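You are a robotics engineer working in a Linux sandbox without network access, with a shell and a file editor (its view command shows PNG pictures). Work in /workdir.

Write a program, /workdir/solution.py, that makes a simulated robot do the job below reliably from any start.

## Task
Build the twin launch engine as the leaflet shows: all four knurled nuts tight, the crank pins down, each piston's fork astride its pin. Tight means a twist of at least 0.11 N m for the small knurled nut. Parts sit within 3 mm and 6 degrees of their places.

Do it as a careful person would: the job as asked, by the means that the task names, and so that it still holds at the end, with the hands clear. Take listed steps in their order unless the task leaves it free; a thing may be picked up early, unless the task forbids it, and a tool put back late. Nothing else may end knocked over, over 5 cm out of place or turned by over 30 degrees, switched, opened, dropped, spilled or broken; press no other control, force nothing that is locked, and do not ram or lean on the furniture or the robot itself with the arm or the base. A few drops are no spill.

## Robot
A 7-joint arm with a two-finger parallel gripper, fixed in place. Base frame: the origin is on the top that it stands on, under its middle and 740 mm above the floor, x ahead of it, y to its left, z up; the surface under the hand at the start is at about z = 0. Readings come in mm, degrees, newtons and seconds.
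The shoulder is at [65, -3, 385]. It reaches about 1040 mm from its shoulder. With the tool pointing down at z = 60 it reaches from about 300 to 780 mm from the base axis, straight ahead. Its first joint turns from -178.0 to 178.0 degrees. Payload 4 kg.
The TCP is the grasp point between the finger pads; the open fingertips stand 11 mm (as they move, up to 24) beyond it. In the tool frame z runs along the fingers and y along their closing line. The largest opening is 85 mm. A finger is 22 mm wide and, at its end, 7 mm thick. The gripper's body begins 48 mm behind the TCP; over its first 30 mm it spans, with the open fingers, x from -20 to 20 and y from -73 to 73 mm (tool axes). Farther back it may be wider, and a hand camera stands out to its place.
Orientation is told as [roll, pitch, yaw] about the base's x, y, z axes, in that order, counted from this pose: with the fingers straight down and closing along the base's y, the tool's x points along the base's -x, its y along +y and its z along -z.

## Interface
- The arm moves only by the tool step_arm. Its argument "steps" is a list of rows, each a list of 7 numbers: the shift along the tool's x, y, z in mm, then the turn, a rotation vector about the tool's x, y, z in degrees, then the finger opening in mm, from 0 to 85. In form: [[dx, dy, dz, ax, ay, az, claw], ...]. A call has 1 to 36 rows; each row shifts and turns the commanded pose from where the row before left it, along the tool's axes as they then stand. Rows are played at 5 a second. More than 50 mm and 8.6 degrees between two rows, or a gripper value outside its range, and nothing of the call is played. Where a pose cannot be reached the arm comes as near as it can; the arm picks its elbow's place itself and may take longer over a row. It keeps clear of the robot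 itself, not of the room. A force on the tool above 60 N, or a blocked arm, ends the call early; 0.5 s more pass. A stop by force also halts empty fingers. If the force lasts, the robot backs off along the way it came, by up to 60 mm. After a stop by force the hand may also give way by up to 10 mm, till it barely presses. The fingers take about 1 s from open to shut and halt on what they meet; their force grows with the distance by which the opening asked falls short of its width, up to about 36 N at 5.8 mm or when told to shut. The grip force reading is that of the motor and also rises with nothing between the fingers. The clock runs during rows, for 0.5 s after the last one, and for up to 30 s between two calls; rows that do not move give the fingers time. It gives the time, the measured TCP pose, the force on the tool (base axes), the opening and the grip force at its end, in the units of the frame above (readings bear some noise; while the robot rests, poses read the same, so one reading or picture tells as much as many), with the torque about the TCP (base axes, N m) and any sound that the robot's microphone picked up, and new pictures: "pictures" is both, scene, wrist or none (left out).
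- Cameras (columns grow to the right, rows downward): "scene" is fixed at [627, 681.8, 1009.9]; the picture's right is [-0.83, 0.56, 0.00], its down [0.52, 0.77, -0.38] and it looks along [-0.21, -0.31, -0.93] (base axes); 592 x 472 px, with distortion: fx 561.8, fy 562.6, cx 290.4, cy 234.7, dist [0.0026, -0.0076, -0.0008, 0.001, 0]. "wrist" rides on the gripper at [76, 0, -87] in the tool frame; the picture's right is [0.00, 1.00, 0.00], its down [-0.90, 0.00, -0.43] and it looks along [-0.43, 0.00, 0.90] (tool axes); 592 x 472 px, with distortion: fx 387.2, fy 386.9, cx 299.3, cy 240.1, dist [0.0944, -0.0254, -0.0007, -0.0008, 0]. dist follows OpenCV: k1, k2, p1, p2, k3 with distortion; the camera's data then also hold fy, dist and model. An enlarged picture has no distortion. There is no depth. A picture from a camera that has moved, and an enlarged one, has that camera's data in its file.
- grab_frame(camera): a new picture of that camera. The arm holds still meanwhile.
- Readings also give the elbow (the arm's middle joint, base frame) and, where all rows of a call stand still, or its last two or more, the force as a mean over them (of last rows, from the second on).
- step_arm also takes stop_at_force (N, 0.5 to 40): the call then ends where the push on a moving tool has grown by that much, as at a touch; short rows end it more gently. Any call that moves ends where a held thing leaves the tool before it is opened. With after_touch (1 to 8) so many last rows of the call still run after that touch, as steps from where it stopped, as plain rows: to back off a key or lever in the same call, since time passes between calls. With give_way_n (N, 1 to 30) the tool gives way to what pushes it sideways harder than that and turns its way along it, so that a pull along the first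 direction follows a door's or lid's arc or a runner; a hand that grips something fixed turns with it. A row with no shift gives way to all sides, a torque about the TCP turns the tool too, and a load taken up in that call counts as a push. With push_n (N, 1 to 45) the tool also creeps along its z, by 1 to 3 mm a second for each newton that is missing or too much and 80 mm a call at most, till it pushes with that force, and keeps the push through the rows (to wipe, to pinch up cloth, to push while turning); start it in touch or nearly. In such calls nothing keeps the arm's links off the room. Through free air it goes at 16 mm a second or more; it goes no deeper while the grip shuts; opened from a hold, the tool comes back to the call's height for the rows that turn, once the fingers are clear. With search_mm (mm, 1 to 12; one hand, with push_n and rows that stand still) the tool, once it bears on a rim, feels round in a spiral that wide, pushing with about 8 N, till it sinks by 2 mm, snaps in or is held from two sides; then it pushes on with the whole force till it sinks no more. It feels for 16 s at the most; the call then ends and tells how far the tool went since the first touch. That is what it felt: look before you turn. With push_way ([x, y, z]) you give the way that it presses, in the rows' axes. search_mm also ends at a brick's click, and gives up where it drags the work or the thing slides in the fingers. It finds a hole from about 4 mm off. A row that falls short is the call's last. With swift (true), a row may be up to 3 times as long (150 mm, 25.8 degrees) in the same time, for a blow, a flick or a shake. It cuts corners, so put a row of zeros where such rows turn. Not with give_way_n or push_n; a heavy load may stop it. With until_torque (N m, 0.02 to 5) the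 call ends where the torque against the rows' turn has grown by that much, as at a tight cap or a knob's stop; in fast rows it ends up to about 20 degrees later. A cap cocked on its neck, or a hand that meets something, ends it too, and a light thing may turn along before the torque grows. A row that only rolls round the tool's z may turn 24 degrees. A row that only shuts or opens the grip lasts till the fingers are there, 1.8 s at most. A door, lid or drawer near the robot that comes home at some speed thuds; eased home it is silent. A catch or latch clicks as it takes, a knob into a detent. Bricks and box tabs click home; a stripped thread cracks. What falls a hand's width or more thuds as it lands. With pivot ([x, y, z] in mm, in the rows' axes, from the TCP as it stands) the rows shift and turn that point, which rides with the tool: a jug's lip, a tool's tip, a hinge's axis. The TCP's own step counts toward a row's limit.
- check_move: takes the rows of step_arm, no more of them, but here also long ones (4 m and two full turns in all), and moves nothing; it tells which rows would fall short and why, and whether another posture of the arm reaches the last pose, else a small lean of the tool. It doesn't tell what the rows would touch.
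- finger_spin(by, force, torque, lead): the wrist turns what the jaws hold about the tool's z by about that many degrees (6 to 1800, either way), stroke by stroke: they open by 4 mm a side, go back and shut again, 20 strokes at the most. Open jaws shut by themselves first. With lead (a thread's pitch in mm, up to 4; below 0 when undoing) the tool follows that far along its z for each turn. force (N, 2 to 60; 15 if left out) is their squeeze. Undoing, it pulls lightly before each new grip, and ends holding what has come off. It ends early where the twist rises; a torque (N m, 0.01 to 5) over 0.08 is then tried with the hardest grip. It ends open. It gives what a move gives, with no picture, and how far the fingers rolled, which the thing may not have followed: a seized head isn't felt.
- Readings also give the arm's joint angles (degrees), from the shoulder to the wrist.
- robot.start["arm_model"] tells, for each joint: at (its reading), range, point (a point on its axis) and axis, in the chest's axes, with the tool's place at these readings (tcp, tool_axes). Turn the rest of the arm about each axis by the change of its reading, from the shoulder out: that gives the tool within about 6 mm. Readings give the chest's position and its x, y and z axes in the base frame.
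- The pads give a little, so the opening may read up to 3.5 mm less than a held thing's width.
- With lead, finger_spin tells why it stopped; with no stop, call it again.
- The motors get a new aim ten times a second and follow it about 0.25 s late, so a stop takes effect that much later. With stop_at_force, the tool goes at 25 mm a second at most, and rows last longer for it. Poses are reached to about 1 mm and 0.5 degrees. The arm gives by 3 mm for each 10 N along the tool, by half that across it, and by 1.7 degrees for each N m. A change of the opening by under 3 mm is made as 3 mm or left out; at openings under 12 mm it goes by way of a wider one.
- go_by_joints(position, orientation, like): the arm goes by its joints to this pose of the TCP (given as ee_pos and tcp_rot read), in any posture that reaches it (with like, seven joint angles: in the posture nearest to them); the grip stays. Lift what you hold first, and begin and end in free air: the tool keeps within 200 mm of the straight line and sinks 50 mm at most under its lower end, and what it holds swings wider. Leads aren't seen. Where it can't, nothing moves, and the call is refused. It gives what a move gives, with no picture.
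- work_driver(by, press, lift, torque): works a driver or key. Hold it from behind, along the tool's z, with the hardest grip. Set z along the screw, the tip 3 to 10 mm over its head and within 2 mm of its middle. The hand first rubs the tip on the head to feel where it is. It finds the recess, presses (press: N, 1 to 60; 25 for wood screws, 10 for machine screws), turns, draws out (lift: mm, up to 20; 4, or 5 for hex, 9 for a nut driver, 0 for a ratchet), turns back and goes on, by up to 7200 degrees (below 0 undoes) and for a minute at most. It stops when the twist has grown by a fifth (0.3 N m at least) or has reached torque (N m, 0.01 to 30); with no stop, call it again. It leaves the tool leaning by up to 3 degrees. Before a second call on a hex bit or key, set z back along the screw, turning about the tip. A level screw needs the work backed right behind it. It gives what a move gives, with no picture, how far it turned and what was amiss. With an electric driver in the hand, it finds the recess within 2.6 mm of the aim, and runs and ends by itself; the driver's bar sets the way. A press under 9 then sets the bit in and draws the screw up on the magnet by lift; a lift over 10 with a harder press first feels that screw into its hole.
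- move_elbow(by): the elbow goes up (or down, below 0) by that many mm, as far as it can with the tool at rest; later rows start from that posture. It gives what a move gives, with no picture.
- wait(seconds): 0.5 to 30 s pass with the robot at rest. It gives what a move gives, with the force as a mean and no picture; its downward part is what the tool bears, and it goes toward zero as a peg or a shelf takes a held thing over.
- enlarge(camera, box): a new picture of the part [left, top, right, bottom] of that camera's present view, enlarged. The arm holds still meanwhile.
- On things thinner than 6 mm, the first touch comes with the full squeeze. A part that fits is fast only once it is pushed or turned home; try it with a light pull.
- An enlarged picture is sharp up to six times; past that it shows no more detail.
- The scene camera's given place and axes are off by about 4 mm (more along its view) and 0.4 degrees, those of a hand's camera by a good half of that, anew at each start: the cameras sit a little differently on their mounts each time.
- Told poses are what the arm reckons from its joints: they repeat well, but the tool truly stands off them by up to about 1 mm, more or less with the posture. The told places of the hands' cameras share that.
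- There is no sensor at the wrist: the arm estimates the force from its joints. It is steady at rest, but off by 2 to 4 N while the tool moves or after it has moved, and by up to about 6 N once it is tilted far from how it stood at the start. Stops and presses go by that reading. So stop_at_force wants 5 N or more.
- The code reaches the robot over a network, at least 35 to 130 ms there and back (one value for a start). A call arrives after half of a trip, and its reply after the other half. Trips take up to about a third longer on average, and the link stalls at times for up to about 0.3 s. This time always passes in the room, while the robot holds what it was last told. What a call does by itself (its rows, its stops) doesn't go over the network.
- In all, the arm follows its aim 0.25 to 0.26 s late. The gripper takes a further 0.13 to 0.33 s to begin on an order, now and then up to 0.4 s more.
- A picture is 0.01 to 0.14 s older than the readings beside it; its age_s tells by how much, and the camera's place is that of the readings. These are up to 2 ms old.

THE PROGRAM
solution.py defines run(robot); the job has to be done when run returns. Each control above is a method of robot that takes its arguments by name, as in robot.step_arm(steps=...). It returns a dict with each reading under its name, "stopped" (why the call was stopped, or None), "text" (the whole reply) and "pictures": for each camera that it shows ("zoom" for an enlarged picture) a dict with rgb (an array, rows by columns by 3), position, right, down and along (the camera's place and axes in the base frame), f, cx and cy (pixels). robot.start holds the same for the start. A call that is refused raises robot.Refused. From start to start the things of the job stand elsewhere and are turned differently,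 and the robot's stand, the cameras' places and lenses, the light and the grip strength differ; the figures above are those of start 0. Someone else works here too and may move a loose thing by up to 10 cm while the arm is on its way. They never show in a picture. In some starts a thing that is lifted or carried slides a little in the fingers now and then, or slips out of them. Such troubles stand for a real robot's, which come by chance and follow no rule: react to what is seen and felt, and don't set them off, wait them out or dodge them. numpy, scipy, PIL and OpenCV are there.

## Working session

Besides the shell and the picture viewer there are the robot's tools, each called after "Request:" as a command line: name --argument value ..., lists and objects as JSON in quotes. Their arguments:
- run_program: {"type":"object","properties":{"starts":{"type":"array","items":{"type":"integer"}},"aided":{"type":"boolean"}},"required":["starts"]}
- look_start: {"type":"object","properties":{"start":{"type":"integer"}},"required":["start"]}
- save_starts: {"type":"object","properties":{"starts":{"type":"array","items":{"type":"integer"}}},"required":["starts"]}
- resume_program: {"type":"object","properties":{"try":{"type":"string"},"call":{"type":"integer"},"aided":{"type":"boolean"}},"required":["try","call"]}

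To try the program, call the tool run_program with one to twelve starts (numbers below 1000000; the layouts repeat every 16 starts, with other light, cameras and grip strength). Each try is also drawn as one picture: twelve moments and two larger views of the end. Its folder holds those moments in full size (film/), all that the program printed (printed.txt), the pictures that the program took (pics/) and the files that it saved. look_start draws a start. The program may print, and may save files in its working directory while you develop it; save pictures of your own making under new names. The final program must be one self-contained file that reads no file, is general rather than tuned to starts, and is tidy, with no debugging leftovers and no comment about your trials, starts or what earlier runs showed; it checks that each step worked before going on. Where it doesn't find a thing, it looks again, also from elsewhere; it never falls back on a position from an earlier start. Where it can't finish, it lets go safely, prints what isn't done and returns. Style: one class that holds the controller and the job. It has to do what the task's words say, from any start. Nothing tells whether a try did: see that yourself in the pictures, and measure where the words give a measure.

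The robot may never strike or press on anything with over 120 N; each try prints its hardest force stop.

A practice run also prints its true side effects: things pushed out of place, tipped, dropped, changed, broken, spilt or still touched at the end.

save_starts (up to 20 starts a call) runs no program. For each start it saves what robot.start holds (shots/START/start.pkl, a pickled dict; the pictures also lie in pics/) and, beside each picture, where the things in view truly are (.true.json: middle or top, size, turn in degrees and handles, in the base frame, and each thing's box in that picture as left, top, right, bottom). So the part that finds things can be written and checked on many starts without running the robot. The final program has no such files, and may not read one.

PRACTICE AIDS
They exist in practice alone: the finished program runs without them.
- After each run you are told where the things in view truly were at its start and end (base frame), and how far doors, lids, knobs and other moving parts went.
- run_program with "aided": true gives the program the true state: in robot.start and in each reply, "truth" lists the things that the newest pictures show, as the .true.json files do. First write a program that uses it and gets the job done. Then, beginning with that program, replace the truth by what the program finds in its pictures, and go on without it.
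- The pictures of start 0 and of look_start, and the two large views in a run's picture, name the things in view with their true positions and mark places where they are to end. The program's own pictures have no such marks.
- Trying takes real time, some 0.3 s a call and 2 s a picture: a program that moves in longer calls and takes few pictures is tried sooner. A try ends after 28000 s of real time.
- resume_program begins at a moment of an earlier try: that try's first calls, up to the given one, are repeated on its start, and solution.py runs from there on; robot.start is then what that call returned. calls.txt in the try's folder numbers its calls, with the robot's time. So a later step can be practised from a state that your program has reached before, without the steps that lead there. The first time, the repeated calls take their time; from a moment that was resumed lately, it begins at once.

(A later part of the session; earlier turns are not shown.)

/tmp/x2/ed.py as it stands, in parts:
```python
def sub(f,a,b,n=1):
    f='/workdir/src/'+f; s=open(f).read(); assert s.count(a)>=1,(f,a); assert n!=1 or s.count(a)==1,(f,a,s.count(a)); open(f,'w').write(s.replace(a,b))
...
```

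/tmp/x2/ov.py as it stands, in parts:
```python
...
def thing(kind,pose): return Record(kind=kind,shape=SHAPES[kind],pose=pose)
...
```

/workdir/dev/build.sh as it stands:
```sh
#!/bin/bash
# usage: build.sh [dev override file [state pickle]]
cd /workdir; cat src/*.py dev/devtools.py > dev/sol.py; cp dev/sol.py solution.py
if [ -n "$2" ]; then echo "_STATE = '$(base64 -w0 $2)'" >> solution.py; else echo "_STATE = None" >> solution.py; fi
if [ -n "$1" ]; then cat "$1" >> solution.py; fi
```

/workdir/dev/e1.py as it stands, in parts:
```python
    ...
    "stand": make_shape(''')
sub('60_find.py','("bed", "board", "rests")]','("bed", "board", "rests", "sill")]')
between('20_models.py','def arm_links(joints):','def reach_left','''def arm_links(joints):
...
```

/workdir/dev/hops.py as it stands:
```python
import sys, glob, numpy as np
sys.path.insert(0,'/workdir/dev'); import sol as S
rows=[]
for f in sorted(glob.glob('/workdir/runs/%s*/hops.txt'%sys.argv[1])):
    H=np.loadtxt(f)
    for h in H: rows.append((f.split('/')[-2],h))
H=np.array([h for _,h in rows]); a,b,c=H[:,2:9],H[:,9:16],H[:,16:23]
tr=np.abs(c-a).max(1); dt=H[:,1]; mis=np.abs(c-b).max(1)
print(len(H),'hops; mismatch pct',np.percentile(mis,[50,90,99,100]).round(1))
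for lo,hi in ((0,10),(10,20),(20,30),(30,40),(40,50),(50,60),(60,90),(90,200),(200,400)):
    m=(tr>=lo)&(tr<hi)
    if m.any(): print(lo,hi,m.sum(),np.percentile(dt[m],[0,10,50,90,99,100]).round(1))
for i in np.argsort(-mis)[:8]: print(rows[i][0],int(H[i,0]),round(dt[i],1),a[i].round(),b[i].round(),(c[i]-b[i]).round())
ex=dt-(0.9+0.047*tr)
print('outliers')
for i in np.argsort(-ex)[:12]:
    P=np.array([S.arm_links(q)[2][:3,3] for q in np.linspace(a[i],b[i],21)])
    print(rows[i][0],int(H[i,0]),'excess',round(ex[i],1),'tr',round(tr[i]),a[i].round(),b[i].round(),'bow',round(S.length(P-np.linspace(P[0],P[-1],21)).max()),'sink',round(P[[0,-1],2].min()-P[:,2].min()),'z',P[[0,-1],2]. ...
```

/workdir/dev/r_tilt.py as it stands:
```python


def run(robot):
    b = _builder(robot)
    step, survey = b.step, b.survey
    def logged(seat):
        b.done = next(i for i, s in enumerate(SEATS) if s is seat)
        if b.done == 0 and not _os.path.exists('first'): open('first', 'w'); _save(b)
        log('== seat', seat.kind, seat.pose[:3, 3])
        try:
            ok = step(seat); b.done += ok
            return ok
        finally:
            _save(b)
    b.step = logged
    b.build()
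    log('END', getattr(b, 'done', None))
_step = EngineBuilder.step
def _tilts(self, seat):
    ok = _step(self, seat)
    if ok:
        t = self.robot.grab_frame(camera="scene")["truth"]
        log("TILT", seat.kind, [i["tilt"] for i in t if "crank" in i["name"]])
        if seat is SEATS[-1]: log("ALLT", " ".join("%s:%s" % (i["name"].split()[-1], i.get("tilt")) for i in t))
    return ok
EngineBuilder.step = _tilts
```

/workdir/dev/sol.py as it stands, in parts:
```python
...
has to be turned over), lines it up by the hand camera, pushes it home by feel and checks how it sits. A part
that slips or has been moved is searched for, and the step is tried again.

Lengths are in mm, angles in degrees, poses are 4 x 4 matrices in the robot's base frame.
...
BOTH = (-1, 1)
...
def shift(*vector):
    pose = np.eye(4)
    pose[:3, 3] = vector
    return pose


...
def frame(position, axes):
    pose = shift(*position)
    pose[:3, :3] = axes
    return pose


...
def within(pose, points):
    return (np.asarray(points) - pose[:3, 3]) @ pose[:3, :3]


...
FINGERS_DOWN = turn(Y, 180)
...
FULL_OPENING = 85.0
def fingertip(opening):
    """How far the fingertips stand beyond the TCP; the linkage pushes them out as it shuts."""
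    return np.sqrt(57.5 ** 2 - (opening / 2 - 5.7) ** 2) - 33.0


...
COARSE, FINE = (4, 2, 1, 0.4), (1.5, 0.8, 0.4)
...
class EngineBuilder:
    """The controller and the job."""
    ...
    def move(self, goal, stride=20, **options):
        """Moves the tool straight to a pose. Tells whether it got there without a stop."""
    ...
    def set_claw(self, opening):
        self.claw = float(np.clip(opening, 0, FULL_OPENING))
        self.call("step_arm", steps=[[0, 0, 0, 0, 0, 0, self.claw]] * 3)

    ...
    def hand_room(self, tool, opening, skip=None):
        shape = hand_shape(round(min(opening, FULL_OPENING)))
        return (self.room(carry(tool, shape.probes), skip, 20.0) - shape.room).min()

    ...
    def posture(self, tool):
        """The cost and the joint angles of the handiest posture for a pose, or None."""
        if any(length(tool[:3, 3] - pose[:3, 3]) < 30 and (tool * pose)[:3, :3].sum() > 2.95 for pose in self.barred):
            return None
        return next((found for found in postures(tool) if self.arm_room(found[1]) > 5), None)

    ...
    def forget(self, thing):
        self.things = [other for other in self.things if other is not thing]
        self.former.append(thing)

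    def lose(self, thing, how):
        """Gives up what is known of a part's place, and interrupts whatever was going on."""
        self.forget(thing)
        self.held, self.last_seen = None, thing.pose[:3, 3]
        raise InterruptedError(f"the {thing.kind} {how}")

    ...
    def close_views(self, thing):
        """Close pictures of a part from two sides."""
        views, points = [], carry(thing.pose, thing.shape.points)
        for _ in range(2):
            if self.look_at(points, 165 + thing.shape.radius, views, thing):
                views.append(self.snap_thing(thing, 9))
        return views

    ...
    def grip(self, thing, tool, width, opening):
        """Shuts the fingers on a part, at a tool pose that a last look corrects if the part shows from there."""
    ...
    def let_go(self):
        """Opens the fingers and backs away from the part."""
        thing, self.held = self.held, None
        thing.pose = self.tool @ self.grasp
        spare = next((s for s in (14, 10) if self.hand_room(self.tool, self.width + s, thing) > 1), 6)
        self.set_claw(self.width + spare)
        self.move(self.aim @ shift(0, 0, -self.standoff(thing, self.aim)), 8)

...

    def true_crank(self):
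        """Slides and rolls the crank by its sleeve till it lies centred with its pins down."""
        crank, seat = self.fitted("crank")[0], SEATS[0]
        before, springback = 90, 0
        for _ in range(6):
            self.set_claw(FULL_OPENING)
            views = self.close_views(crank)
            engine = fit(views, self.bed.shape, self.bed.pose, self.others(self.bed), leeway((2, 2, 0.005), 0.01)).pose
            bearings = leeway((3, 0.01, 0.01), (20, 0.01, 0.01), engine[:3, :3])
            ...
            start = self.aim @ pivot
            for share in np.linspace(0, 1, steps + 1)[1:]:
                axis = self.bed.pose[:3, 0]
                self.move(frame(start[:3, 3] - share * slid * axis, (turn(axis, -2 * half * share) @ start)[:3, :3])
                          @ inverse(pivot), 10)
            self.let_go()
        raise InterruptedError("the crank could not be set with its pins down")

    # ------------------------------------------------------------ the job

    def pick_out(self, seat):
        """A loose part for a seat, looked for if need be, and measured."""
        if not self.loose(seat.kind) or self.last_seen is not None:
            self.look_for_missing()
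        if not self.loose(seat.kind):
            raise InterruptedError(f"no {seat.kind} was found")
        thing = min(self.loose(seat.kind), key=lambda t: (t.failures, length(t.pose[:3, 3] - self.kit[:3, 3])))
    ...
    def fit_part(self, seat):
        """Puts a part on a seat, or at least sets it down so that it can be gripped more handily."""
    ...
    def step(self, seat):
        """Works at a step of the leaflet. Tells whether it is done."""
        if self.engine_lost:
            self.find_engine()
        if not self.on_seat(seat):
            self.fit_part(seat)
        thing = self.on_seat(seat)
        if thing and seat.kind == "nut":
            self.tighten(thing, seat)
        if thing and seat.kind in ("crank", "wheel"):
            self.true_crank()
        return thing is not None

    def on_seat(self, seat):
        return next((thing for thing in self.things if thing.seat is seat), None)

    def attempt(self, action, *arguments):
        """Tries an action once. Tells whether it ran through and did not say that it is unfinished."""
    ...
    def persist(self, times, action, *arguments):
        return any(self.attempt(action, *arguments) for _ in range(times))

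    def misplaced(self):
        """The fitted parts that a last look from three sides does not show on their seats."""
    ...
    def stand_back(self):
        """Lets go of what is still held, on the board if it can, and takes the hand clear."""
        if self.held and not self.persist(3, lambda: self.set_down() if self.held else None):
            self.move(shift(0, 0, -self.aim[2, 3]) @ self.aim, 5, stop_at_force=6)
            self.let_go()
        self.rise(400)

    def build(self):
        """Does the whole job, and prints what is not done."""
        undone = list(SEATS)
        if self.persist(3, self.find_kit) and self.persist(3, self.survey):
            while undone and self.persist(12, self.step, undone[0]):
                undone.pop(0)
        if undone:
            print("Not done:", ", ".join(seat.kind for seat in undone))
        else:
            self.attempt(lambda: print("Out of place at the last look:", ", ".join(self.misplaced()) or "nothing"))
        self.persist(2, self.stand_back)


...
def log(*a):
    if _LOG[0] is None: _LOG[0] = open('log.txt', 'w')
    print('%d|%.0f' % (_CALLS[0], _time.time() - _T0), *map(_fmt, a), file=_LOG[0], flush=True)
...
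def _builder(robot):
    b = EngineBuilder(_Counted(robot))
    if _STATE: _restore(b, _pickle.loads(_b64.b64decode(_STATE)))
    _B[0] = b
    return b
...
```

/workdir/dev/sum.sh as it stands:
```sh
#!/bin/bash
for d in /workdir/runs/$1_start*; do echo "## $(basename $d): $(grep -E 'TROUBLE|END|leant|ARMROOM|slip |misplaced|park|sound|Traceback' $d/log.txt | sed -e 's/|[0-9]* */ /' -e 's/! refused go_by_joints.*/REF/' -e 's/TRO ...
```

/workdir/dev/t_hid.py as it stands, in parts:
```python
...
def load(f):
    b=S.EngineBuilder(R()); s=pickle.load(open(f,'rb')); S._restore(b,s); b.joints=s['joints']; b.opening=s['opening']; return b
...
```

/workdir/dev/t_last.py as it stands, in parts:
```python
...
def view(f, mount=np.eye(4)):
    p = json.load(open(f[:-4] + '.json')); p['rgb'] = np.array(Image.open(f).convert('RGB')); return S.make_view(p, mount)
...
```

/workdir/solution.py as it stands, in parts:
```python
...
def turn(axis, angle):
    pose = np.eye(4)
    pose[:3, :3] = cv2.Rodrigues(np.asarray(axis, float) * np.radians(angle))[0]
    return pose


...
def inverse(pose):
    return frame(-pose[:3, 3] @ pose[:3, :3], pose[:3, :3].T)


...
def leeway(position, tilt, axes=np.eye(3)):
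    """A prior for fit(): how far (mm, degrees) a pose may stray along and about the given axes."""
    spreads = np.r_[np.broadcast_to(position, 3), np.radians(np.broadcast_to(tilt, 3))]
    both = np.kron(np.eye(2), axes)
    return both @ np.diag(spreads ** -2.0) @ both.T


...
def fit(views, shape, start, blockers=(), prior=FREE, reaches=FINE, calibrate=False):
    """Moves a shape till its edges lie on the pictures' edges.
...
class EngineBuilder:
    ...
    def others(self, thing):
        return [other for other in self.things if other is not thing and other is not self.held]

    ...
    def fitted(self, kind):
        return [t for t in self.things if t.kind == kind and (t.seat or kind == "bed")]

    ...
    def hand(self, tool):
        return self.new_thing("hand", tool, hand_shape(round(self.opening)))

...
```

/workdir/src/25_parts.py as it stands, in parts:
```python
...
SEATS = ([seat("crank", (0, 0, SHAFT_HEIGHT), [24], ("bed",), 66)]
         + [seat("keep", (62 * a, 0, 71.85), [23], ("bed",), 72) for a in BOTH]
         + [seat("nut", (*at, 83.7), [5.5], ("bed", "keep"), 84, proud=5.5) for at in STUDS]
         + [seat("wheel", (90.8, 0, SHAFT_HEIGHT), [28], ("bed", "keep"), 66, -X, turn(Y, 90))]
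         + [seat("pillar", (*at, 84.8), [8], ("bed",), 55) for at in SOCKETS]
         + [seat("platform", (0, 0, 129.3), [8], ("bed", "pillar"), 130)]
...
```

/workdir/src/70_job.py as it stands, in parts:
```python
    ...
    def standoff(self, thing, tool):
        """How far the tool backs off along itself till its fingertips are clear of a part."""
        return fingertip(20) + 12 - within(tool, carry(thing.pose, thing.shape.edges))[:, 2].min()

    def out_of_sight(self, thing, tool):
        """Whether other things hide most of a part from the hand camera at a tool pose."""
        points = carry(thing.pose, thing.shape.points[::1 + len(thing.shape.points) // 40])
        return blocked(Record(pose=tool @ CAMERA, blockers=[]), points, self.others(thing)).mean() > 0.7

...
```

```bash
cd /workdir; for d in runs/076_start*; do echo "## $d"; grep -E "  crank |TILT" $d/log.txt | awk '{ if ($2=="TILT") printf "%s%s ", substr($3,1,3), $4; else printf "<%s> ", $5 }'; echo; grep ALLT $d/log.txt | cut -d' ' -f3-; done; dev/sum.sh 076; python dev/hops.py 076 | sed -n '/outliers/,$p' | cut -c1-60
```

```text
## runs/076_start172
<-26.17> <1.72> cra(2) kee(1) kee(1) nut(1) nut(1) nut(1) nut(2) <11.44> <-0.52> whe(1) pil(1) pil(1) pil(1) pil(1) pla(1) cyl(1) cyl(2) pis(2) pis(2) hea(2) hea(2) 
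crank:2 keep:0 keep:0 wheel:122 pillar:0 pillar:0 pillar:0 platform:0 cylinder:0 piston:0 head:0 cylinder:0 piston:0 head:0 nut:0 nut:0
## runs/076_start174
<78.30> <17.49> <1.11> cra(2) kee(1) kee(1) nut(2) nut(3) nut(4) nut(6) <10.42> <0.82> whe(1) pil(1) pil(1) pil(1) pil(2) pla(2) cyl(2) cyl(2) pis(3) pis(3) hea(3) hea(4) 
crank:4 keep:0 keep:0 wheel:30 pillar:0 pillar:0 pillar:0 platform:0 cylinder:0 piston:0 head:0 cylinder:0 piston:1 head:0 nut:0 nut:0
## runs/076_start175
<76.31> <15.98> <-4.93> <10.46> <-2.88> cra(3) kee(3) kee(3) nut(5) nut(7) nut(8) nut(10) <-10.63> <-1.32> whe(1) pil(1) pil(2) pil(2) pil(2) pla(2) cyl(3) cyl(3) pis(4) pis(4) hea(5) hea(5) 
crank:5 keep:0 keep:0 wheel:6 pillar:0 pillar:0 pillar:0 pillar:0 platform:0 cylinder:0 piston:1 head:0 cylinder:0 piston:0 head:0 nut:0
## runs/076_start179
<-2.41> cra(3) kee(3) kee(3) nut(5) nut(6) nut(8) nut(10) <-10.97> <-0.04> whe(0) pil(0) pil(0) pil(1) pil(1) pla(1) cyl(1) cyl(1) pis(1) pis(1) hea(1) hea(1) 
crank:1 keep:0 keep:0 wheel:33 pillar:0 pillar:0 pillar:0 pillar:0 platform:0 cylinder:0 piston:0 head:0 cylinder:0 piston:0 head:0 nut:0
## runs/076_start180
<-0.64> cra(0) kee(0) kee(0) nut(1) nut(1) nut(1) nut(2) <-1.33> whe(1) pil(2) pil(2) pil(2) pil(3) pla(3) cyl(4) cyl(5) pis(5) pis(6) hea(7) hea(7) 
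crank:7 keep:0 keep:0 wheel:4 pillar:0 pillar:0 pillar:0 pillar:0 platform:0 cylinder:0 piston:1 head:0 cylinder:0 piston:0 head:0 nut:0
## runs/076_start182
<1.32> cra(1) kee(2) kee(2) nut(2) nut(3) nut(4) nut(6) <11.73> <-0.51> whe(1) pil(1) pil(1) pil(1) pil(1) pla(1) cyl(1) cyl(1) pis(1) pis(1) hea(1) hea(2) 
crank:2 keep:0 keep:0 wheel:8 pillar:0 pillar:0 pillar:0 platform:0 cylinder:0 piston:0 head:0 cylinder:0 piston:0 head:0 nut:0 nut:0
## runs/076_start184
<-78.79> <-17.71> <0.14> cra(0) kee(0) kee(0) nut(0) nut(0) nut(0) nut(1) <1.20> whe(1) pil(1) pil(2) pil(2) pil(2) pla(3) cyl(3) cyl(3) pis(4) pis(5) hea(5) hea(6) 
crank:6 keep:0 keep:0 wheel:39 pillar:0 pillar:0 pillar:0 pillar:0 platform:0 cylinder:0 piston:0 head:0 cylinder:0 piston:1 head:0 nut:0
## 076_start172: 437 park [-158.5 64.0 43.7] 91.53;533 park [242.3 -48.6 52.9] 89.80;1046 END 19;
## 076_start174: 1004 END 19;
## 076_start175: 69 slip 59.60 0.10 [29.8 -78.5 44.2];69 crank slipped out of the fingers ;396 slip 0.00 33.60 [-240.7 -176.7 145.9];396 nut slipped out of the fingers ;1069 ARMROOM -7.30 [98.0 32.0 98.0 126.0 145.0 -64.0 -129.0];1147 END 19;
## 076_start179: 289 nut did not go home ;992 END 19;
## 076_start180: 157 park [249.9 -125.6 36.3] 90.00;186 park [317.4 -36.9 34.0] 21.64;414 park [245.6 -129.8 42.4] 4.02;1042 ARMROOM -8.21 [100.0 31.0 88.0 120.0 -35.0 63.0 56.0];1073 END 19;
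## 076_start182: 998 END 19;
## 076_start184: 261 nut did not go home ;1028 END 19;
outliers
076_start180 22 excess 3.3 tr 121 [  3.  27.   0.  91.  -0. 
076_start175 24 excess 3.3 tr 114 [  5.  16.  -2. 110.   1. 
076_start182 22 excess 3.3 tr 118 [  1.  17.  -2. 104.   0. 
076_start174 22 excess 3.2 tr 119 [  0.  19.  -1. 103.   0. 
076_start172 22 excess 3.2 tr 114 [  6.  15.  -2. 110.   1. 
076_start184 22 excess 3.1 tr 77 [ -4.  14.  -0. 112.   0.  
076_start179 22 excess 3.1 tr 114 [  9.  19.  -3. 104.   1. 
076_start179 3 excess 2.5 tr 284 [ -27.   27.   17.   73.   
076_start172 3 excess 2.5 tr 278 [ 43.  24.  -8.  78.   3.  
076_start182 3 excess 2.3 tr 280 [ 36.  21. -11.  82.   4.  
076_start175 5 excess 2.3 tr 209 [  2. -13.  -1. 116. -10.  
076_start175 3 excess 1.9 tr 83 [-14.  30. -50.  78.  23.  8
```

```bash
cd /workdir; cp bak/final_073.py solution.py; sed -n 1,36p src/20_models.py; sed -n 74,120p src/20_models.py; sed -n 100,118p src/25_parts.py; cd dev; export OMP_NUM_THREADS=1 OPENBLAS_NUM_THREADS=1; cat > t_roll.py <<'E'
import sys
sys.argv=['x']
exec(open('t_last.py').read())
for run in sorted(glob.glob('/workdir/runs/076_start*')):
    st=sorted(glob.glob(run+'/state_*.pkl'))
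    if not st: continue
    b=load(st[-1]); fs=sorted(glob.glob(run+'/pics/*_zoom.png'),key=num); b.opening=85
    views=[view(f,b.mount) for f in fs[-3:]]
    for v in views: v.tool=v.told@S.inverse(S.CAMERA); v.blockers=[b.hand(v.tool)]
    crank,seat=b.fitted('crank')[0],S.SEATS[0]
    engine=S.fit(views,b.bed.shape,b.bed.pose,b.others(b.bed),S.leeway((2,2,0.005),0.01)).pose
    bear=S.leeway((3,0.01,0.01),(20,0.01,0.01),engine[:3,:3]); out=[]
    for r0 in (-15,0,15):
        f=S.fit(views,crank.shape,engine@seat.pose@S.turn(S.X,r0),b.others(crank),bear,S.COARSE); p=S.inverse(engine@seat.pose)@f.pose
        out.append((round(f.score,2),round(f.extent),round(p[0,3],1),round(np.degrees(np.arctan2(p[2,1],p[1,1])),1)))
    print(run[-3:],[tuple(map(float,o)) for o in out])
E
python t_roll.py
```

```text
# ---------------------------------------------------------------- the kit
# Kit frame: on the mat under the engine's middle, x towards the FLY WHEEL label, z up.

BOARD_TOP, SHAFT_HEIGHT, SOCKET_TOP = 12.0, 66.0, 45.3
STUDS = [(62 * a, 21 * b) for a in BOTH for b in BOTH]
SOCKETS = [(43 * a, 21 * b) for a in BOTH for b in BOTH]
PILLAR_STANDS = [(x, y) for x in (-203, -156) for y in (-43, -93)]
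PISTON_HOLDERS = [(195, 50), (285, 50)]
CRANK_REST, PLATFORM_REST, WHEEL_REST = (-12, -140), (-262, 57), (170, -140)
STOWED = ([("pillar", (*at, 60.5)) for at in PILLAR_STANDS] + [("piston", (*at, 12.5)) for at in PISTON_HOLDERS]
          + [("platform", (*PLATFORM_REST, 24))])
LEAFLET_SLOPE = turn(X, 57)
WALLS = (660, 545)

SHAPES = {
    "bed": make_shape(
        [box("grey", 114.8, 59.8, (12, 26)), box("red", 77, 35.7, (26, 36)),
         box("label", (82.3, 108), (-51, -27), (25.9, 26.05))]
        + [box("red", (54.1 * a, 69.9 * a), 29.9, (36, SHAFT_HEIGHT)) for a in BOTH]
        + [rod("hole", 5.2, 54 * a, 70 * a, (0, SHAFT_HEIGHT), axis=0) for a in BOTH]
        + [rod("steel", 2.5, SHAFT_HEIGHT, 88.7, at, bevel=1.2) for at in STUDS]
        + [rod("red", 7.87, 36, SOCKET_TOP, at) for at in SOCKETS]
        + [rod("hole", 3.7, 36, SOCKET_TOP, at, bevel=-1.15) for at in SOCKETS]
        + [rod("steel", 2.3, 36, 39, (22 * a, 30 * b)) for a in BOTH for b in BOTH], 1.5),
    "board": make_shape([box("wood", 370, (-190, 120), (0, BOARD_TOP))], 2.0),
    "rests": make_shape(
        [rod("block", 11.7, 12, 21.3, at) for at in PILLAR_STANDS]
        + [rod("hole", 3.8, 12, 21.3, at) for at in PILLAR_STANDS]
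        + [box("block", 12.7, 17.3, (12, 32.2), shift(*at, 0)) for at in PISTON_HOLDERS]
        + [box("hole", 3.8, 9.4, (12, 32.2), shift(*at, 0)) for at in PISTON_HOLDERS]
        + [box("block", (56 * a, 68 * a), 14, (12, 34), shift(*CRANK_REST, 0)) for a in BOTH]
        + [rod("hole", 5.2, 56 * a + CRANK_REST[0], 68 * a + CRANK_REST[0], (CRANK_REST[1], 34), axis=0)
           for a in BOTH]
        + [box("block", (46.3 * a, 53.5 * a), 34, (12, 19), shift(*PLATFORM_REST, 0)) for a in BOTH]
        + [box("block", 13.2, (22.5 * a, 30.2 * a), (12, 18), shift(*WHEEL_REST, 0)) for a in BOTH]


# ---------------------------------------------------------------- the robot

SHOULDER = np.array([60.0, 0.0, 385.0])
UPPER_ARM, FOREARM, HAND = 421.0, 314.5, 309.5
FINGERS_DOWN = turn(Y, 180)
CAMERA = frame([75.7, 0, -87], turn(Y, -25.45)[:3, :3] @ turn(Z, 90)[:3, :3])
FULL_OPENING = 85.0


def fingertip(opening):
    """How far the fingertips stand beyond the TCP; the linkage pushes them out as it shuts."""
    return np.sqrt(57.5 ** 2 - (opening / 2 - 5.7) ** 2) - 33.0


def link(half_width, half_thickness, start, end):
    """A bar of the finger linkage between two (y, z) pivots."""
    way = np.subtract(end, start)
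    pose = shift(0, *start) @ turn(X, np.degrees(np.arctan2(way[1], way[0])))
    return box("dark", half_width, (-half_thickness, length(way) + half_thickness), half_thickness, pose)


@lru_cache(None)
def hand_shape(opening):
    """The gripper at an opening. Its probes are points with the room that each one needs."""
    half, tip = opening / 2, fingertip(opening)
    swing = np.radians(-6.7 + 46 * (1 - opening / FULL_OPENING))
    knuckle = np.array([30.6 + 31.7 * np.cos(swing), -83.5 + 31.7 * np.sin(swing)])
    pads, links = [], []
    for side in BOTH:
        mirror = np.array([side, 1])
        heel, toe = mirror * (half + 25.5, tip - 51), mirror * (half + 7.5, tip - 44.5)
        pads += [box("dark", 11, (side * half, side * (half + 7.5)), (tip - 37.5, tip)),
                 box("dark", 8, (side * (half + 7.5), side * (half + 13)), (tip - 40, tip - 9))]
        links += [link(13.5, 6, toe, heel), link(19.5, 6, mirror * (13.2, -77.5), toe),
                  link(13.5, 6, mirror * knuckle, heel)]
    body = [box("dark", 19, 42, (-80, -64)), box("dark", 30, 42, (-100, -80)), rod("dark", 46, -250, -100),
            box("dark", (62, 100), 16, (-122, -84)), box("dark", (-68, -30), 20, (-128, -80)),
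            box("paper", (40, 85), 46, (-170, -138))]
    shape = make_shape(pads + links, 2.0)
    groups = [(make_shape(solids, step).points, room)
              for solids, step, room in ((pads, 1.6, 0.0), (links, 3.5, 2.5), (body, 5.0, 5.0))]
    shape.probes = np.vstack([points for points, _ in groups])
    shape.room = np.concatenate([np.full(len(points), room) for points, room in groups])
    return shape


    Pushed on, it stays proud of its place by so much; entries tell how far before that it meets its
    guides, and mouth at what height these are best seen. It may drop the last bit by its own weight.
    """
    return Record(kind=kind, pose=shift(*place) @ pose, entries=entries, guides=guides, mouth=mouth, way=way,
                  proud=proud, drop=-way[2] * min(entries[-1] / 4, 5))


PITCH = 0.8
SEATS = ([seat("crank", (0, 0, SHAFT_HEIGHT), [24], ("bed",), 66)]
         + [seat("keep", (62 * a, 0, 71.85), [23], ("bed",), 72) for a in BOTH]
         + [seat("nut", (*at, 83.7), [5.5], ("bed", "keep"), 84, proud=5.5) for at in STUDS]
         + [seat("wheel", (90.8, 0, SHAFT_HEIGHT), [28], ("bed", "keep"), 66, -X, turn(Y, 90))]
         + [seat("pillar", (*at, 84.8), [8], ("bed",), 55) for at in SOCKETS]
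         + [seat("platform", (0, 0, 129.3), [8], ("bed", "pillar"), 130)]
         + [seat("cylinder", (24 * a, 0, 127.3), [7], ("platform",), 135) for a in BOTH]
         + [seat("piston", (24 * a, 0, 48), [131, 43], ("platform", "cylinder"), 175) for a in BOTH]
         + [seat("head", (24 * a, 0, 172.3), [25], ("platform", "cylinder"), 175) for a in BOTH])

172 [(0.41, 587.0, -0.3, -2.5), (0.41, 587.0, -0.3, -2.5), (0.41, 587.0, -0.3, -2.4)]
174 [(0.48, 599.0, -0.5, 4.0), (0.48, 600.0, -0.5, 4.1), (0.48, 599.0, -0.5, 4.1)]
175 [(0.5, 565.0, -0.2, -6.0), (0.5, 565.0, -0.2, -6.0), (0.51, 509.0, -0.2, 27.1)]
179 [(0.41, 599.0, 0.2, -1.0), (0.41, 600.0, 0.2, -0.9), (0.41, 599.0, 0.2, -0.9)]
180 [(0.46, 602.0, -0.3, -6.8), (0.46, 602.0, -0.3, -6.8), (0.46, 566.0, -0.3, -7.0)]
182 [(0.42, 592.0, -0.0, -2.0), (0.42, 593.0, -0.0, -2.0), (0.42, 592.0, -0.0, -2.0)]
184 [(0.5, 633.0, -0.4, 6.1), (0.49, 635.0, -0.4, 6.2), (0.49, 634.0, -0.4, 6.2)]
```

```bash
cd /workdir; grep -n "def sight_engine" -A32 src/70_job.py; grep -n "def find_engine" -A25 src/70_job.py; cd dev; export OMP_NUM_THREADS=1 OPENBLAS_NUM_THREADS=1; cat > t_end.py <<'E'
import sys
sys.argv=['x']
exec(open('t_last.py').read())
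best={}
for run in sorted(glob.glob('/workdir/runs/0[4-7]*_start*')):
    st=sorted(glob.glob(run+'/state_*.pkl'))
    if len(st)>18 and pickle.load(open(st[-1],'rb'))['done']==19: best[int(run.split('start')[1])%16]=st[-1]
for lay,f in sorted(best.items()):
    b=load(f); crank,seat=b.fitted('crank')[0],S.SEATS[0]; b.barred=[]; out=[]
    for lean in (15,20,25,30,35,45):
        hold=S.shift(-85.5,0,0)@S.turn(S.Y,-lean)@S.FINGERS_DOWN@S.shift(0,0,8-S.fingertip(10))
        r=[]
        for roll in (-5,5):
            tool=b.bed.pose@seat.pose@S.turn(S.X,roll)@hold
            p=b.posture(tool); pb=b.posture(tool@S.shift(0,0,-b.standoff(crank,tool)))
            r.append((p[0] if p and pb else 99,min(b.hand_room(tool,10,crank),b.hand_room(tool,24,crank))))
        out.append('%d:%.1f/%.1f'%(lean,max(x[0] for x in r),min(x[1] for x in r)))
    back=tool@S.shift(0,0,-b.standoff(crank,tool))
    oos=b.out_of_sight(crank,back)
    b.things=[t for t in b.things if t.kind not in('platform','cylinder','piston','head')]
    for yaw in (0,180):
        r=[]
        for roll in (-8,8):
            tool=b.bed.pose@seat.pose@S.turn(S.X,roll)@S.turn(S.Z,yaw)@S.FINGERS_DOWN@S.shift(0,0,4-S.fingertip(20)); p=b.posture(tool)
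            r.append((p[0] if p else 99,min(b.hand_room(tool,20,crank),b.hand_room(tool,34,crank))))
        out.append('sl%d:%.1f/%.1f'%(yaw,max(x[0] for x in r),min(x[1] for x in r)))
    print(lay,f.split('/')[-2],b.kit[:2,3].round(),*out,oos)
E
python t_end.py
```

```text
291:    def sight_engine(self, seat):
292-        """The engine's pose, going by the parts around a seat as the camera now sees them."""
293-        engine, guides = self.bed.pose, [thing for kind in seat.guides for thing in self.fitted(kind)]
294-        view = self.snap(carry(engine @ shift(*seat.pose[:2, 3], seat.mouth), grid([-55, 55], [-45, 45], [-25, 0])))
295-        others = [thing for thing in self.things if not any(thing is guide for guide in guides)]
296-        found = fit([view], self.engine_shape(guides), engine, others, leeway((2, 2, 0.005), 0.01), (3, *FINE))
297-        log("  guide", found.score, found.extent, within(engine, found.pose[:3, 3]))
298-        if found.score < 0.22 or length(found.pose[:2, 3] - engine[:2, 3]) > 2.5:
299-            self.engine_lost = True
300-            raise InterruptedError("the engine is not where it was")
301-        return found.pose
302-
303-    def line_up(self, seat, place):
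304-        """The tool pose that puts the held part on its seat, going by what the camera sees of both."""
305-        if not self.look_in_hand():
306-            raise InterruptedError(f"it cannot be seen how the {seat.kind} is held")
307-        pose = self.sight_engine(seat) @ place
308-        if PARTS[seat.kind].round:
309-            pose = nearest_alike(seat.kind, pose, self.held.pose)
310-        elif seat.kind == "crank":
311-            _, y, z = self.held.pose[:3, 2] @ pose[:3, :3]
312-            pose = pose @ turn(X, np.degrees(np.arctan2(-y, z)))
313-        return pose @ inverse(self.held.pose) @ self.tool
314-
315-    def push(self, goal, way, depth, stride):
316-        """Pushes the held part on till it is depth before its place. Tells how far before its place it is."""
317-        for force in (7, 12):
318-            if self.move(shift(*-way * depth) @ goal, stride, stop_at_force=force):
319-                break
320-            log("  stop", within(goal, self.tool[:3, 3]), self.reply["ft_force"])
321-            if (goal[:3, 3] - self.tool[:3, 3]) @ way < max(depth, 0) + 1:
322-                break
323-        return (goal[:3, 3] - self.tool[:3, 3]) @ way
270:    def find_engine(self):
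271-        """Measures anew where the bed, which is loose on the board, stands."""
272-        views, points = [], carry(self.bed.pose, self.bed.shape.points)
273-        for _ in range(3):
274-            if self.look_at(points, 330, views, self.bed):
275-                views.append(self.snap_thing(self.bed, 60))
276-        bed, level = self.bed, leeway((10, 10, 0.01), (0.01, 0.01, 4))
277-        poses = [bed.pose @ turn(Z, yaw) for yaw in range(-30, 31, 3)]
278-        offsets = grid(*[np.arange(-104, 105, 4)] * 2, [0])
279-        starts = [bed.pose] + best_of(sweep(views, bed.shape, poses, offsets, 4, 250), poses, offsets, 4)
280-        found = max((fit(views, bed.shape, start, self.others(bed), level, (6, *COARSE)) for start in starts),
281-                    key=lambda result: result.score)
282-        log("  engine", found.score, within(self.kit, found.pose[:3, 3]), turn_vector(found.pose[:3, :3] @ self.kit[:3, :3].T))
283-        if found.score < 0.25:
284-            raise InterruptedError("the engine bed could not be measured")
285-        pose = shift(*found.pose[:3, 3]) @ turn(Z, np.degrees(np.arctan2(found.pose[1, 0], found.pose[0, 0])))
286-        for thing in self.things:
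287-            if thing.seat:
288-                thing.pose = pose @ inverse(self.bed.pose) @ thing.pose
289-        self.bed.pose, self.engine_lost = pose, False
290-
291-    def sight_engine(self, seat):
292-        """The engine's pose, going by the parts around a seat as the camera now sees them."""
293-        engine, guides = self.bed.pose, [thing for kind in seat.guides for thing in self.fitted(kind)]
294-        view = self.snap(carry(engine @ shift(*seat.pose[:2, 3], seat.mouth), grid([-55, 55], [-45, 45], [-25, 0])))
295-        others = [thing for thing in self.things if not any(thing is guide for guide in guides)]
0 055_start96 [424. 271.] 15:0.0/-2.9 20:0.0/2.5 25:0.0/2.2 30:0.0/2.1 35:0.1/2.0 45:99.0/2.2 sl0:0.8/15.0 sl180:1.1/15.0 True
1 055_start97 [420. 324.] 15:1.5/-2.9 20:1.7/2.5 25:1.9/2.2 30:1.6/2.1 35:1.5/2.0 45:1.3/2.2 sl0:1.0/15.0 sl180:0.7/15.0 True
2 057_start98 [421. 325.] 15:1.5/-2.9 20:1.7/2.5 25:1.8/2.2 30:1.6/2.1 35:1.5/2.0 45:1.3/2.2 sl0:1.0/15.0 sl180:0.7/15.0 True
3 076_start179 [491.  32.] 15:0.0/-2.9 20:0.0/2.5 25:0.0/2.2 30:0.0/2.1 35:0.0/2.0 45:0.0/2.2 sl0:0.9/15.0 sl180:1.4/15.0 True
4 076_start180 [563. -39.] 15:0.0/-2.9 20:0.0/2.5 25:0.0/2.2 30:99.0/2.1 35:99.0/2.0 45:99.0/2.2 sl0:0.3/15.0 sl180:0.7/15.0 True
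5 070_start149 [375. 420.] 15:0.0/-2.9 20:0.0/2.5 25:0.0/2.2 30:0.6/2.1 35:99.0/2.0 45:99.0/2.2 sl0:0.3/15.0 sl180:0.6/15.0 True
6 076_start182 [492. -39.] 15:0.0/-2.9 20:0.0/2.5 25:0.0/2.2 30:0.0/2.1 35:0.0/2.0 45:99.0/2.2 sl0:0.8/15.0 sl180:1.4/15.0 True
7 070_start151 [456.  -4.] 15:0.0/-2.9 20:0.0/2.5 25:0.0/2.2 30:0.0/2.1 35:0.0/2.0 45:0.0/2.2 sl0:1.4/15.0 sl180:1.8/15.0 True
8 076_start184 [457. -74.] 15:0.0/-2.9 20:0.0/2.5 25:0.0/2.2 30:0.0/2.1 35:0.0/2.0 45:0.0/2.2 sl0:1.0/15.0 sl180:1.4/15.0 True
9 057_start105 [385. -67.] 15:99.0/-2.9 20:99.0/2.5 25:99.0/2.2 30:99.0/2.1 35:2.3/2.0 45:1.7/2.2 sl0:2.8/15.0 sl180:2.9/15.0 True
10 057_start106 [492. -39.] 15:0.0/-2.9 20:0.0/2.5 25:0.0/2.2 30:0.0/2.1 35:0.0/2.0 45:99.0/2.2 sl0:0.8/15.0 sl180:1.4/15.0 True
11 057_start107 [425. 271.] 15:0.0/-2.9 20:0.0/2.5 25:0.0/2.2 30:0.0/2.1 35:0.1/2.0 45:99.0/2.2 sl0:0.8/15.0 sl180:1.1/15.0 True
12 076_start172 [456.  -2.] 15:0.0/-2.9 20:0.0/2.5 25:0.0/2.2 30:0.0/2.1 35:0.0/2.0 45:0.0/2.2 sl0:1.4/15.0 sl180:1.8/15.0 True
13 070_start141 [374. 369.] 15:0.0/-2.9 20:0.0/2.5 25:0.0/2.2 30:0.0/2.1 35:0.2/2.0 45:99.0/2.2 sl0:0.7/15.0 sl180:1.0/15.0 True
14 076_start174 [491. -38.] 15:0.0/-2.9 20:0.0/2.5 25:0.0/2.2 30:0.0/2.1 35:0.0/2.0 45:99.0/2.2 sl0:0.8/15.0 sl180:1.4/15.0 True
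15 076_start175 [457.  -4.] 15:0.0/-2.9 20:0.0/2.5 25:0.0/2.2 30:0.0/2.1 35:0.0/2.0 45:0.0/2.2 sl0:1.4/15.0 sl180:1.8/15.0 True
```

```bash
cd /workdir; sed -n 1,60p src/25_parts.py | sed -n 1,34p; cd dev; python - <<'E'
from ed import sub
s=open('/workdir/src/70_job.py').read()
a=s.index('    def true_crank(self):'); b=s.index('    # ------------------------------------------------------------ the job')
new='''    def measure_crank(self, crank):
        """The crank's seat as close pictures show it, and how far the crank has slid along it and rolled."""
        self.set_claw(FULL_OPENING)
        views = self.close_views(crank)
        engine = fit(views, self.bed.shape, self.bed.pose, self.others(self.bed), leeway((2, 2, 0.005), 0.01)).pose
        home, bearings = engine @ crank.seat.pose, leeway((3, 0.01, 0.01), (20, 0.01, 0.01), engine[:3, :3])
        starts = [home @ turn(X, roll) for roll in ([0] if self.fitted("piston") else range(0, 360, 30))]
        found = max((fit(views, crank.shape, start, self.others(crank), bearings, COARSE) for start in starts),
                    key=lambda result: result.score)
        place = inverse(home) @ found.pose
        log("  crank", found.score, place[0, 3], np.degrees(np.arctan2(place[2, 1], place[1, 1])), found.extent, within(self.bed.pose, engine[:3, 3]))
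        if found.score < 0.25:
            raise InterruptedError("the crank could not be measured")
        crank.pose = found.pose
        return home, place[0, 3], np.degrees(np.arctan2(place[2, 1], place[1, 1]))

    def true_crank(self, most_slid=1.0, most_rolled=3.0):
        """Slides and rolls the crank till it lies centred with its pins down.

        It is held by its sleeve or, once the platform covers that, by the free end of its shaft.
        """
        crank = self.on_seat(SEATS[0])
        width, holds = SHAFT_END_HOLDS if self.fitted("platform") else SLEEVE_HOLDS
        before, springback = 90, 0
        for _ in range(6):
            home, slid, roll = self.measure_crank(crank)
            if abs(slid) < most_slid and abs(roll) < most_rolled:
                return
            before, springback = roll, springback + 0.7 * roll * (abs(before) < 20 and abs(roll) < 20)
            half, axis = np.clip((roll + springback) / 2, -30, 30), home[:3, 0]
            first, last = home @ shift(slid, 0, 0) @ turn(X, half), home @ turn(X, -half)
            usable = [hold for hold in holds if self.posture(first @ hold) and self.posture(last @ hold)]
            if not usable:
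                break
            hold = min(usable, key=lambda hold: self.posture(first @ hold)[0])
            self.grip(crank, first @ hold, width, width + 12)
            start = self.aim @ inverse(hold)
            for share in np.linspace(0, 1, 2 + int(abs(half) / 3))[1:]:
                rolled = turn(axis, -2 * half * share) @ start
                self.move(frame(start[:3, 3] - share * slid * axis, rolled[:3, :3]) @ hold, 10)
            self.let_go()
        raise InterruptedError("the crank could not be set with its pins down")

'''
open('/workdir/src/70_job.py','w').write(s[:a]+new+s[b:])
sub('70_job.py', '''        if not self.on_seat(seat):
            self.fit_part(seat)
''', '''        if not self.on_seat(seat):
            if seat.kind == "platform" and not self.held:
                self.attempt(self.true_crank, 1.5, 1.5)
            self.fit_part(seat)
''')
sub('70_job.py', '''        else:
            self.attempt(lambda: print(''', '''        else:
            if not self.persist(3, self.true_crank, 2.0):
                print("Not done: setting the crank pins down at the end")
            self.attempt(lambda: print(''')
sub('60_find.py', '''        """Gives up what is known of a part's place, and interrupts whatever was going on."""
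        self.forget(thing)
''', '''        """Gives up what is known of a part's place, unless the keeps lock it in, and interrupts what was going on."""
        if not (thing.kind == "crank" and self.fitted("keep")):
            self.forget(thing)
''')
sub('25_parts.py', '''         + [seat("head", (24 * a, 0, 172.3), [25], ("platform", "cylinder"), 175) for a in BOTH])
''', '''         + [seat("head", (24 * a, 0, 172.3), [25], ("platform", "cylinder"), 175) for a in BOTH])

# Ways to hold the crank in its bearings: its width there, and tool poses in its frame.
SLEEVE_HOLDS = 19.8, [turn(Z, yaw) @ FINGERS_DOWN @ shift(0, 0, 4 - fingertip(20)) for yaw in (0, 180)]
SHAFT_END_HOLDS = 10.0, [shift(-85.5, 0, 0) @ turn(Y, -lean) @ FINGERS_DOWN @ shift(0, 0, 8 - fingertip(10))
                         for lean in (23, 30, 38, 45)]
''')
sub('10_head.py', '''that slips or has been moved is searched for, and the step is tried again.
''', '''that slips or has been moved is searched for, and the step is tried again. The crank slowly rolls away from
pins down, so it is measured and set again before the platform covers it, and once more at the end.
''')
E
cd ..; cat src/*.py dev/devtools.py > dev/sol.py; cd dev; export OMP_NUM_THREADS=1 OPENBLAS_NUM_THREADS=1; python - <<'E'
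import sys
sys.argv=['x']
exec(open('t_last.py').read())
b, views, found, fs = engine('073_start164', 562, -38, 135)
s=pickle.load(open(sorted(glob.glob('/workdir/runs/076_start180/state_*.pkl'))[-1],'rb'))
D=found.pose@S.inverse(s['kit']); print(D[:3,3], [t['kind'] for t in s['things']])
old=s['things'][1]['pose']; Db=found.pose@S.inverse(old)
for t in s['things']:
    if t['seat'] is not None or t['kind']=='bed': t['pose']=Db@t['pose']
s['kit']=found.pose; s['mount']=found.mount; s['claw']=85.; s['calls']=1041
pickle.dump(s,open('/tmp/s164.pkl','wb'))
E
cat > r_end.py <<'E'


def run(robot):
    b = _builder(robot); b.aim = b.tool
    def tilt(): 
        t = robot.grab_frame(camera="scene")["truth"]; log("TILT", [(i["centre"], i["tilt"]) for i in t if "crank" in i["name"]]); return t
    tilt()
    for limit in (2.0, 0.3):
        log("END", b.attempt(b.true_crank, 2.0, limit)); t = tilt()
    log("ALLT", " ".join("%s:%s" % (i["name"].split()[-1], i.get("tilt")) for i in t))
    print(b.misplaced()); b.stand_back()
E
cd ..; dev/build.sh dev/r_end.py /tmp/s164.pkl
```

```text
# ---------------------------------------------------------------- grips and seats

def grips(width, point, across, pitches, depths, offsets=(0, -4, 4, -7, 7), cost=0.0, above=Z, single=False):
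    """Tool poses in a part's frame: from above and closing along `across`, then pitched about that.

    The fingertips reach a depth beyond the point, and the pads stand off its middle by an offset.
    A single grip does not repeat with the turns that leave the part alike.
    """
    plain = frame(point, np.array([np.cross(above, across), across, -above]).T)
    return [Record(pose=plain @ turn(Y, pitch) @ shift(offset, 0, depth - fingertip(width)), width=width, single=single,
                   contact=np.array([-offset, 0, fingertip(width) - depth]), cost=cost + abs(offset) / 8 + 0.4 * number)
            for pitch in pitches for number, depth in enumerate(depths) for offset in offsets]


def crank_grips():
    """By the sleeve; else across a pair of webs, or along both pairs on the side of the pins."""
    found = []
    for side in BOTH:
        found += grips(19.8, (0, 0, 0), side * Y, (0, -12, 12), (6, 3.5), (0,))
        found += grips(69.8, (0, 0, -12), side * X, range(-90, 91, 6), (5,), (-5.5, 5.5), 1.5, single=True)
        for x, roll in itertools.product((-24, 24), (0, 80, -80)):
            _, across, above = turn(X, roll)[:3, :3].T
            width = 26.7 if roll else 19.6
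            found += grips(width, (x, 0, -3.6 * bool(roll)), side * across, (0,), (5,), (0,), 1.5, above, True)
    return found


def piston_grips():
    """By the top of the tail rod; else, only to move it when it lies, anywhere along it."""
    found = []
    for angle in range(0, 180, 15):
        across = carry(turn(Z, angle), Y)
[-0.04094842  1.86292224 -0.24506811] ['stand', 'bed', 'board', 'rests', 'sill', 'leaflet', 'pillar', 'pillar', 'pillar', 'pillar', 'piston', 'piston', 'platform', 'cloth', 'crank', 'wheel', 'cylinder', 'cylinder', 'keep', 'keep', 'head', 'head', 'nut', 'nut', 'nut', 'nut']
```

Request:
resume_program --try "073_start164" --call 1041 --aided true

```text
start 164: the program ran to its end; ended at 2293 s after 61 calls; force stops 0; side effects: none; picture: runs/077_start164/film.png
truly, at the start (base frame, mm): bright twin crank middle [660.0, 61.0, 30.0], turned 135.0 degrees; brass bearing keep middle [883.0, -195.0, 18.0], turned -18.0 degrees; brass bearing keep middle [832.0, -324.0, 8.0], turned -41.0 degrees; maroon disc wheel middle [466.0, 131.0, 48.0], turned 147.0 degrees; turned pillar middle [771.0, -116.0, 61.0], turned 135.0 degrees; turned pillar middle [736.0, -152.0, 61.0], turned 135.0 degrees; turned pillar middle [738.0, -83.0, 61.0], turned 135.0 degrees; turned pillar middle [703.0, -119.0, 61.0], turned 135.0 degrees; maroon cylinder platform middle [707.0, -264.0, 24.0], turned 135.0 degrees; lagged cylinder middle [565.0, 216.0, 38.0], turned -135.0 degrees; fork-ended piston middle [389.0, 64.0, 87.0], turned 135.0 degrees; brass gland head middle [449.0, -85.0, 23.0], turned -55.0 degrees; lagged cylinder middle [406.0, 288.0, 38.0], turned -91.0 degrees; fork-ended piston middle [325.0, 127.0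, 87.0], turned 135.0 degrees; brass gland head middle [288.0, 181.0, 23.0], turned 46.0 degrees; small knurled nut middle [760.0, -211.0, 18.0], turned 7.0 degrees
truly, at the end (base frame, mm): bright twin crank middle [553.0, -30.0, 62.0], turned 135.0 degrees; brass bearing keep middle [606.0, -82.0, 72.0], turned -45.0 degrees; brass bearing keep middle [518.0, 5.0, 72.0], turned 135.0 degrees; maroon disc wheel middle [498.0, 26.0, 65.0], turned 135.0 degrees; turned pillar middle [517.0, -23.0, 85.0], turned 134.0 degrees; turned pillar middle [546.0, 7.0, 85.0], turned 123.0 degrees; turned pillar middle [578.0, -84.0, 85.0], turned 17.0 degrees; turned pillar middle [607.0, -54.0, 85.0], turned -174.0 degrees; maroon cylinder platform middle [562.0, -38.0, 129.0], turned 135.0 degrees; lagged cylinder middle [579.0, -55.0, 153.0], turned -155.0 degrees; fork-ended piston middle [579.0, -55.0, 123.0], turned 135.0 degrees; brass gland head middle [579.0, -55.0, 183.0], turned 21.0 degrees; lagged cylinder middle [545.0, -21.0, 153.0], turned 95.0 degrees; fork-ended piston middle [545.0, -21.0, 123.0], turned -45.0 degrees; brass gland head middle [545.0, -21.0, 183.0], turned 105.0 degrees; small knurled nut middle [591.0, -97.0, 84.0], turned -22.0 degrees
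[]
```

```bash
cd /workdir; cp bak/final_073.py solution.py; grep -v sits runs/077_start164/log.txt | cut -c1-200
```

```text
1044|2 TILT (((553.00 -30.00 62.00) 4))
1053|12   crank 0.51 -0.36 3.30 1166.63 [-0.20 -0.51 0.00]
1060|19   pre 0.50 0.38 [-0.79 0.50 0.00]
1062|22   closed 9.90 10.00 35.10
1076|37   crank 0.50 -0.30 0.46 1163.48 [-0.28 -0.67 0.00]
1076|37 END True
1076|37 TILT (((553.00 -30.00 62.00) 1))
1087|48   crank 0.53 -0.26 0.15 1162.48 [-0.29 -0.03 0.00]
1087|48 END True
1087|48 TILT (((553.00 -30.00 62.00) 1))
1087|48 ALLT crank:1 keep:0 keep:0 wheel:12 pillar:0 pillar:0 pillar:0 pillar:0 platform:0 cylinder:0 piston:0 head:0 cylinder:0 piston:0 head:0 nut:0
```

```bash
cd /workdir; cat dev/r_tilt.py > dev/r_force.py; cat >> dev/r_force.py <<'E'
_measure, _true = EngineBuilder.measure_crank, EngineBuilder.true_crank
def _m(self, crank):
    home, slid, roll = _measure(self, crank)
    if self._force: self._force = False; roll += 4.5 * np.sign(roll)
    return home, slid, roll
def _t(self, *a):
    self._force = bool(a)
    try: return _true(self, *a)
    finally:
        if a:
            t = self.robot.grab_frame(camera="scene")["truth"]
            log("TILT", "TRUED", [i["tilt"] for i in t if "crank" in i["name"]])
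            if len(a) == 1: log("ALLT", " ".join("%s:%s" % (i["name"].split()[-1], i.get("tilt")) for i in t))
EngineBuilder.measure_crank, EngineBuilder.true_crank = _m, _t
E
dev/build.sh dev/r_force.py; python - <<'E'
from PIL import Image
import glob,os
fs=sorted(glob.glob('/workdir/runs/077_start164/pics/*_zoom.png'),key=lambda f:int(os.path.basename(f).split('_')[0]))[:3]
W=Image.new('RGB',(3*500,400))
for i,f in enumerate(fs): W.paste(Image.open(f).resize((500,400)),(i*500,0))
W.save('/tmp/m.png')
E
```

```text
(no output)
```

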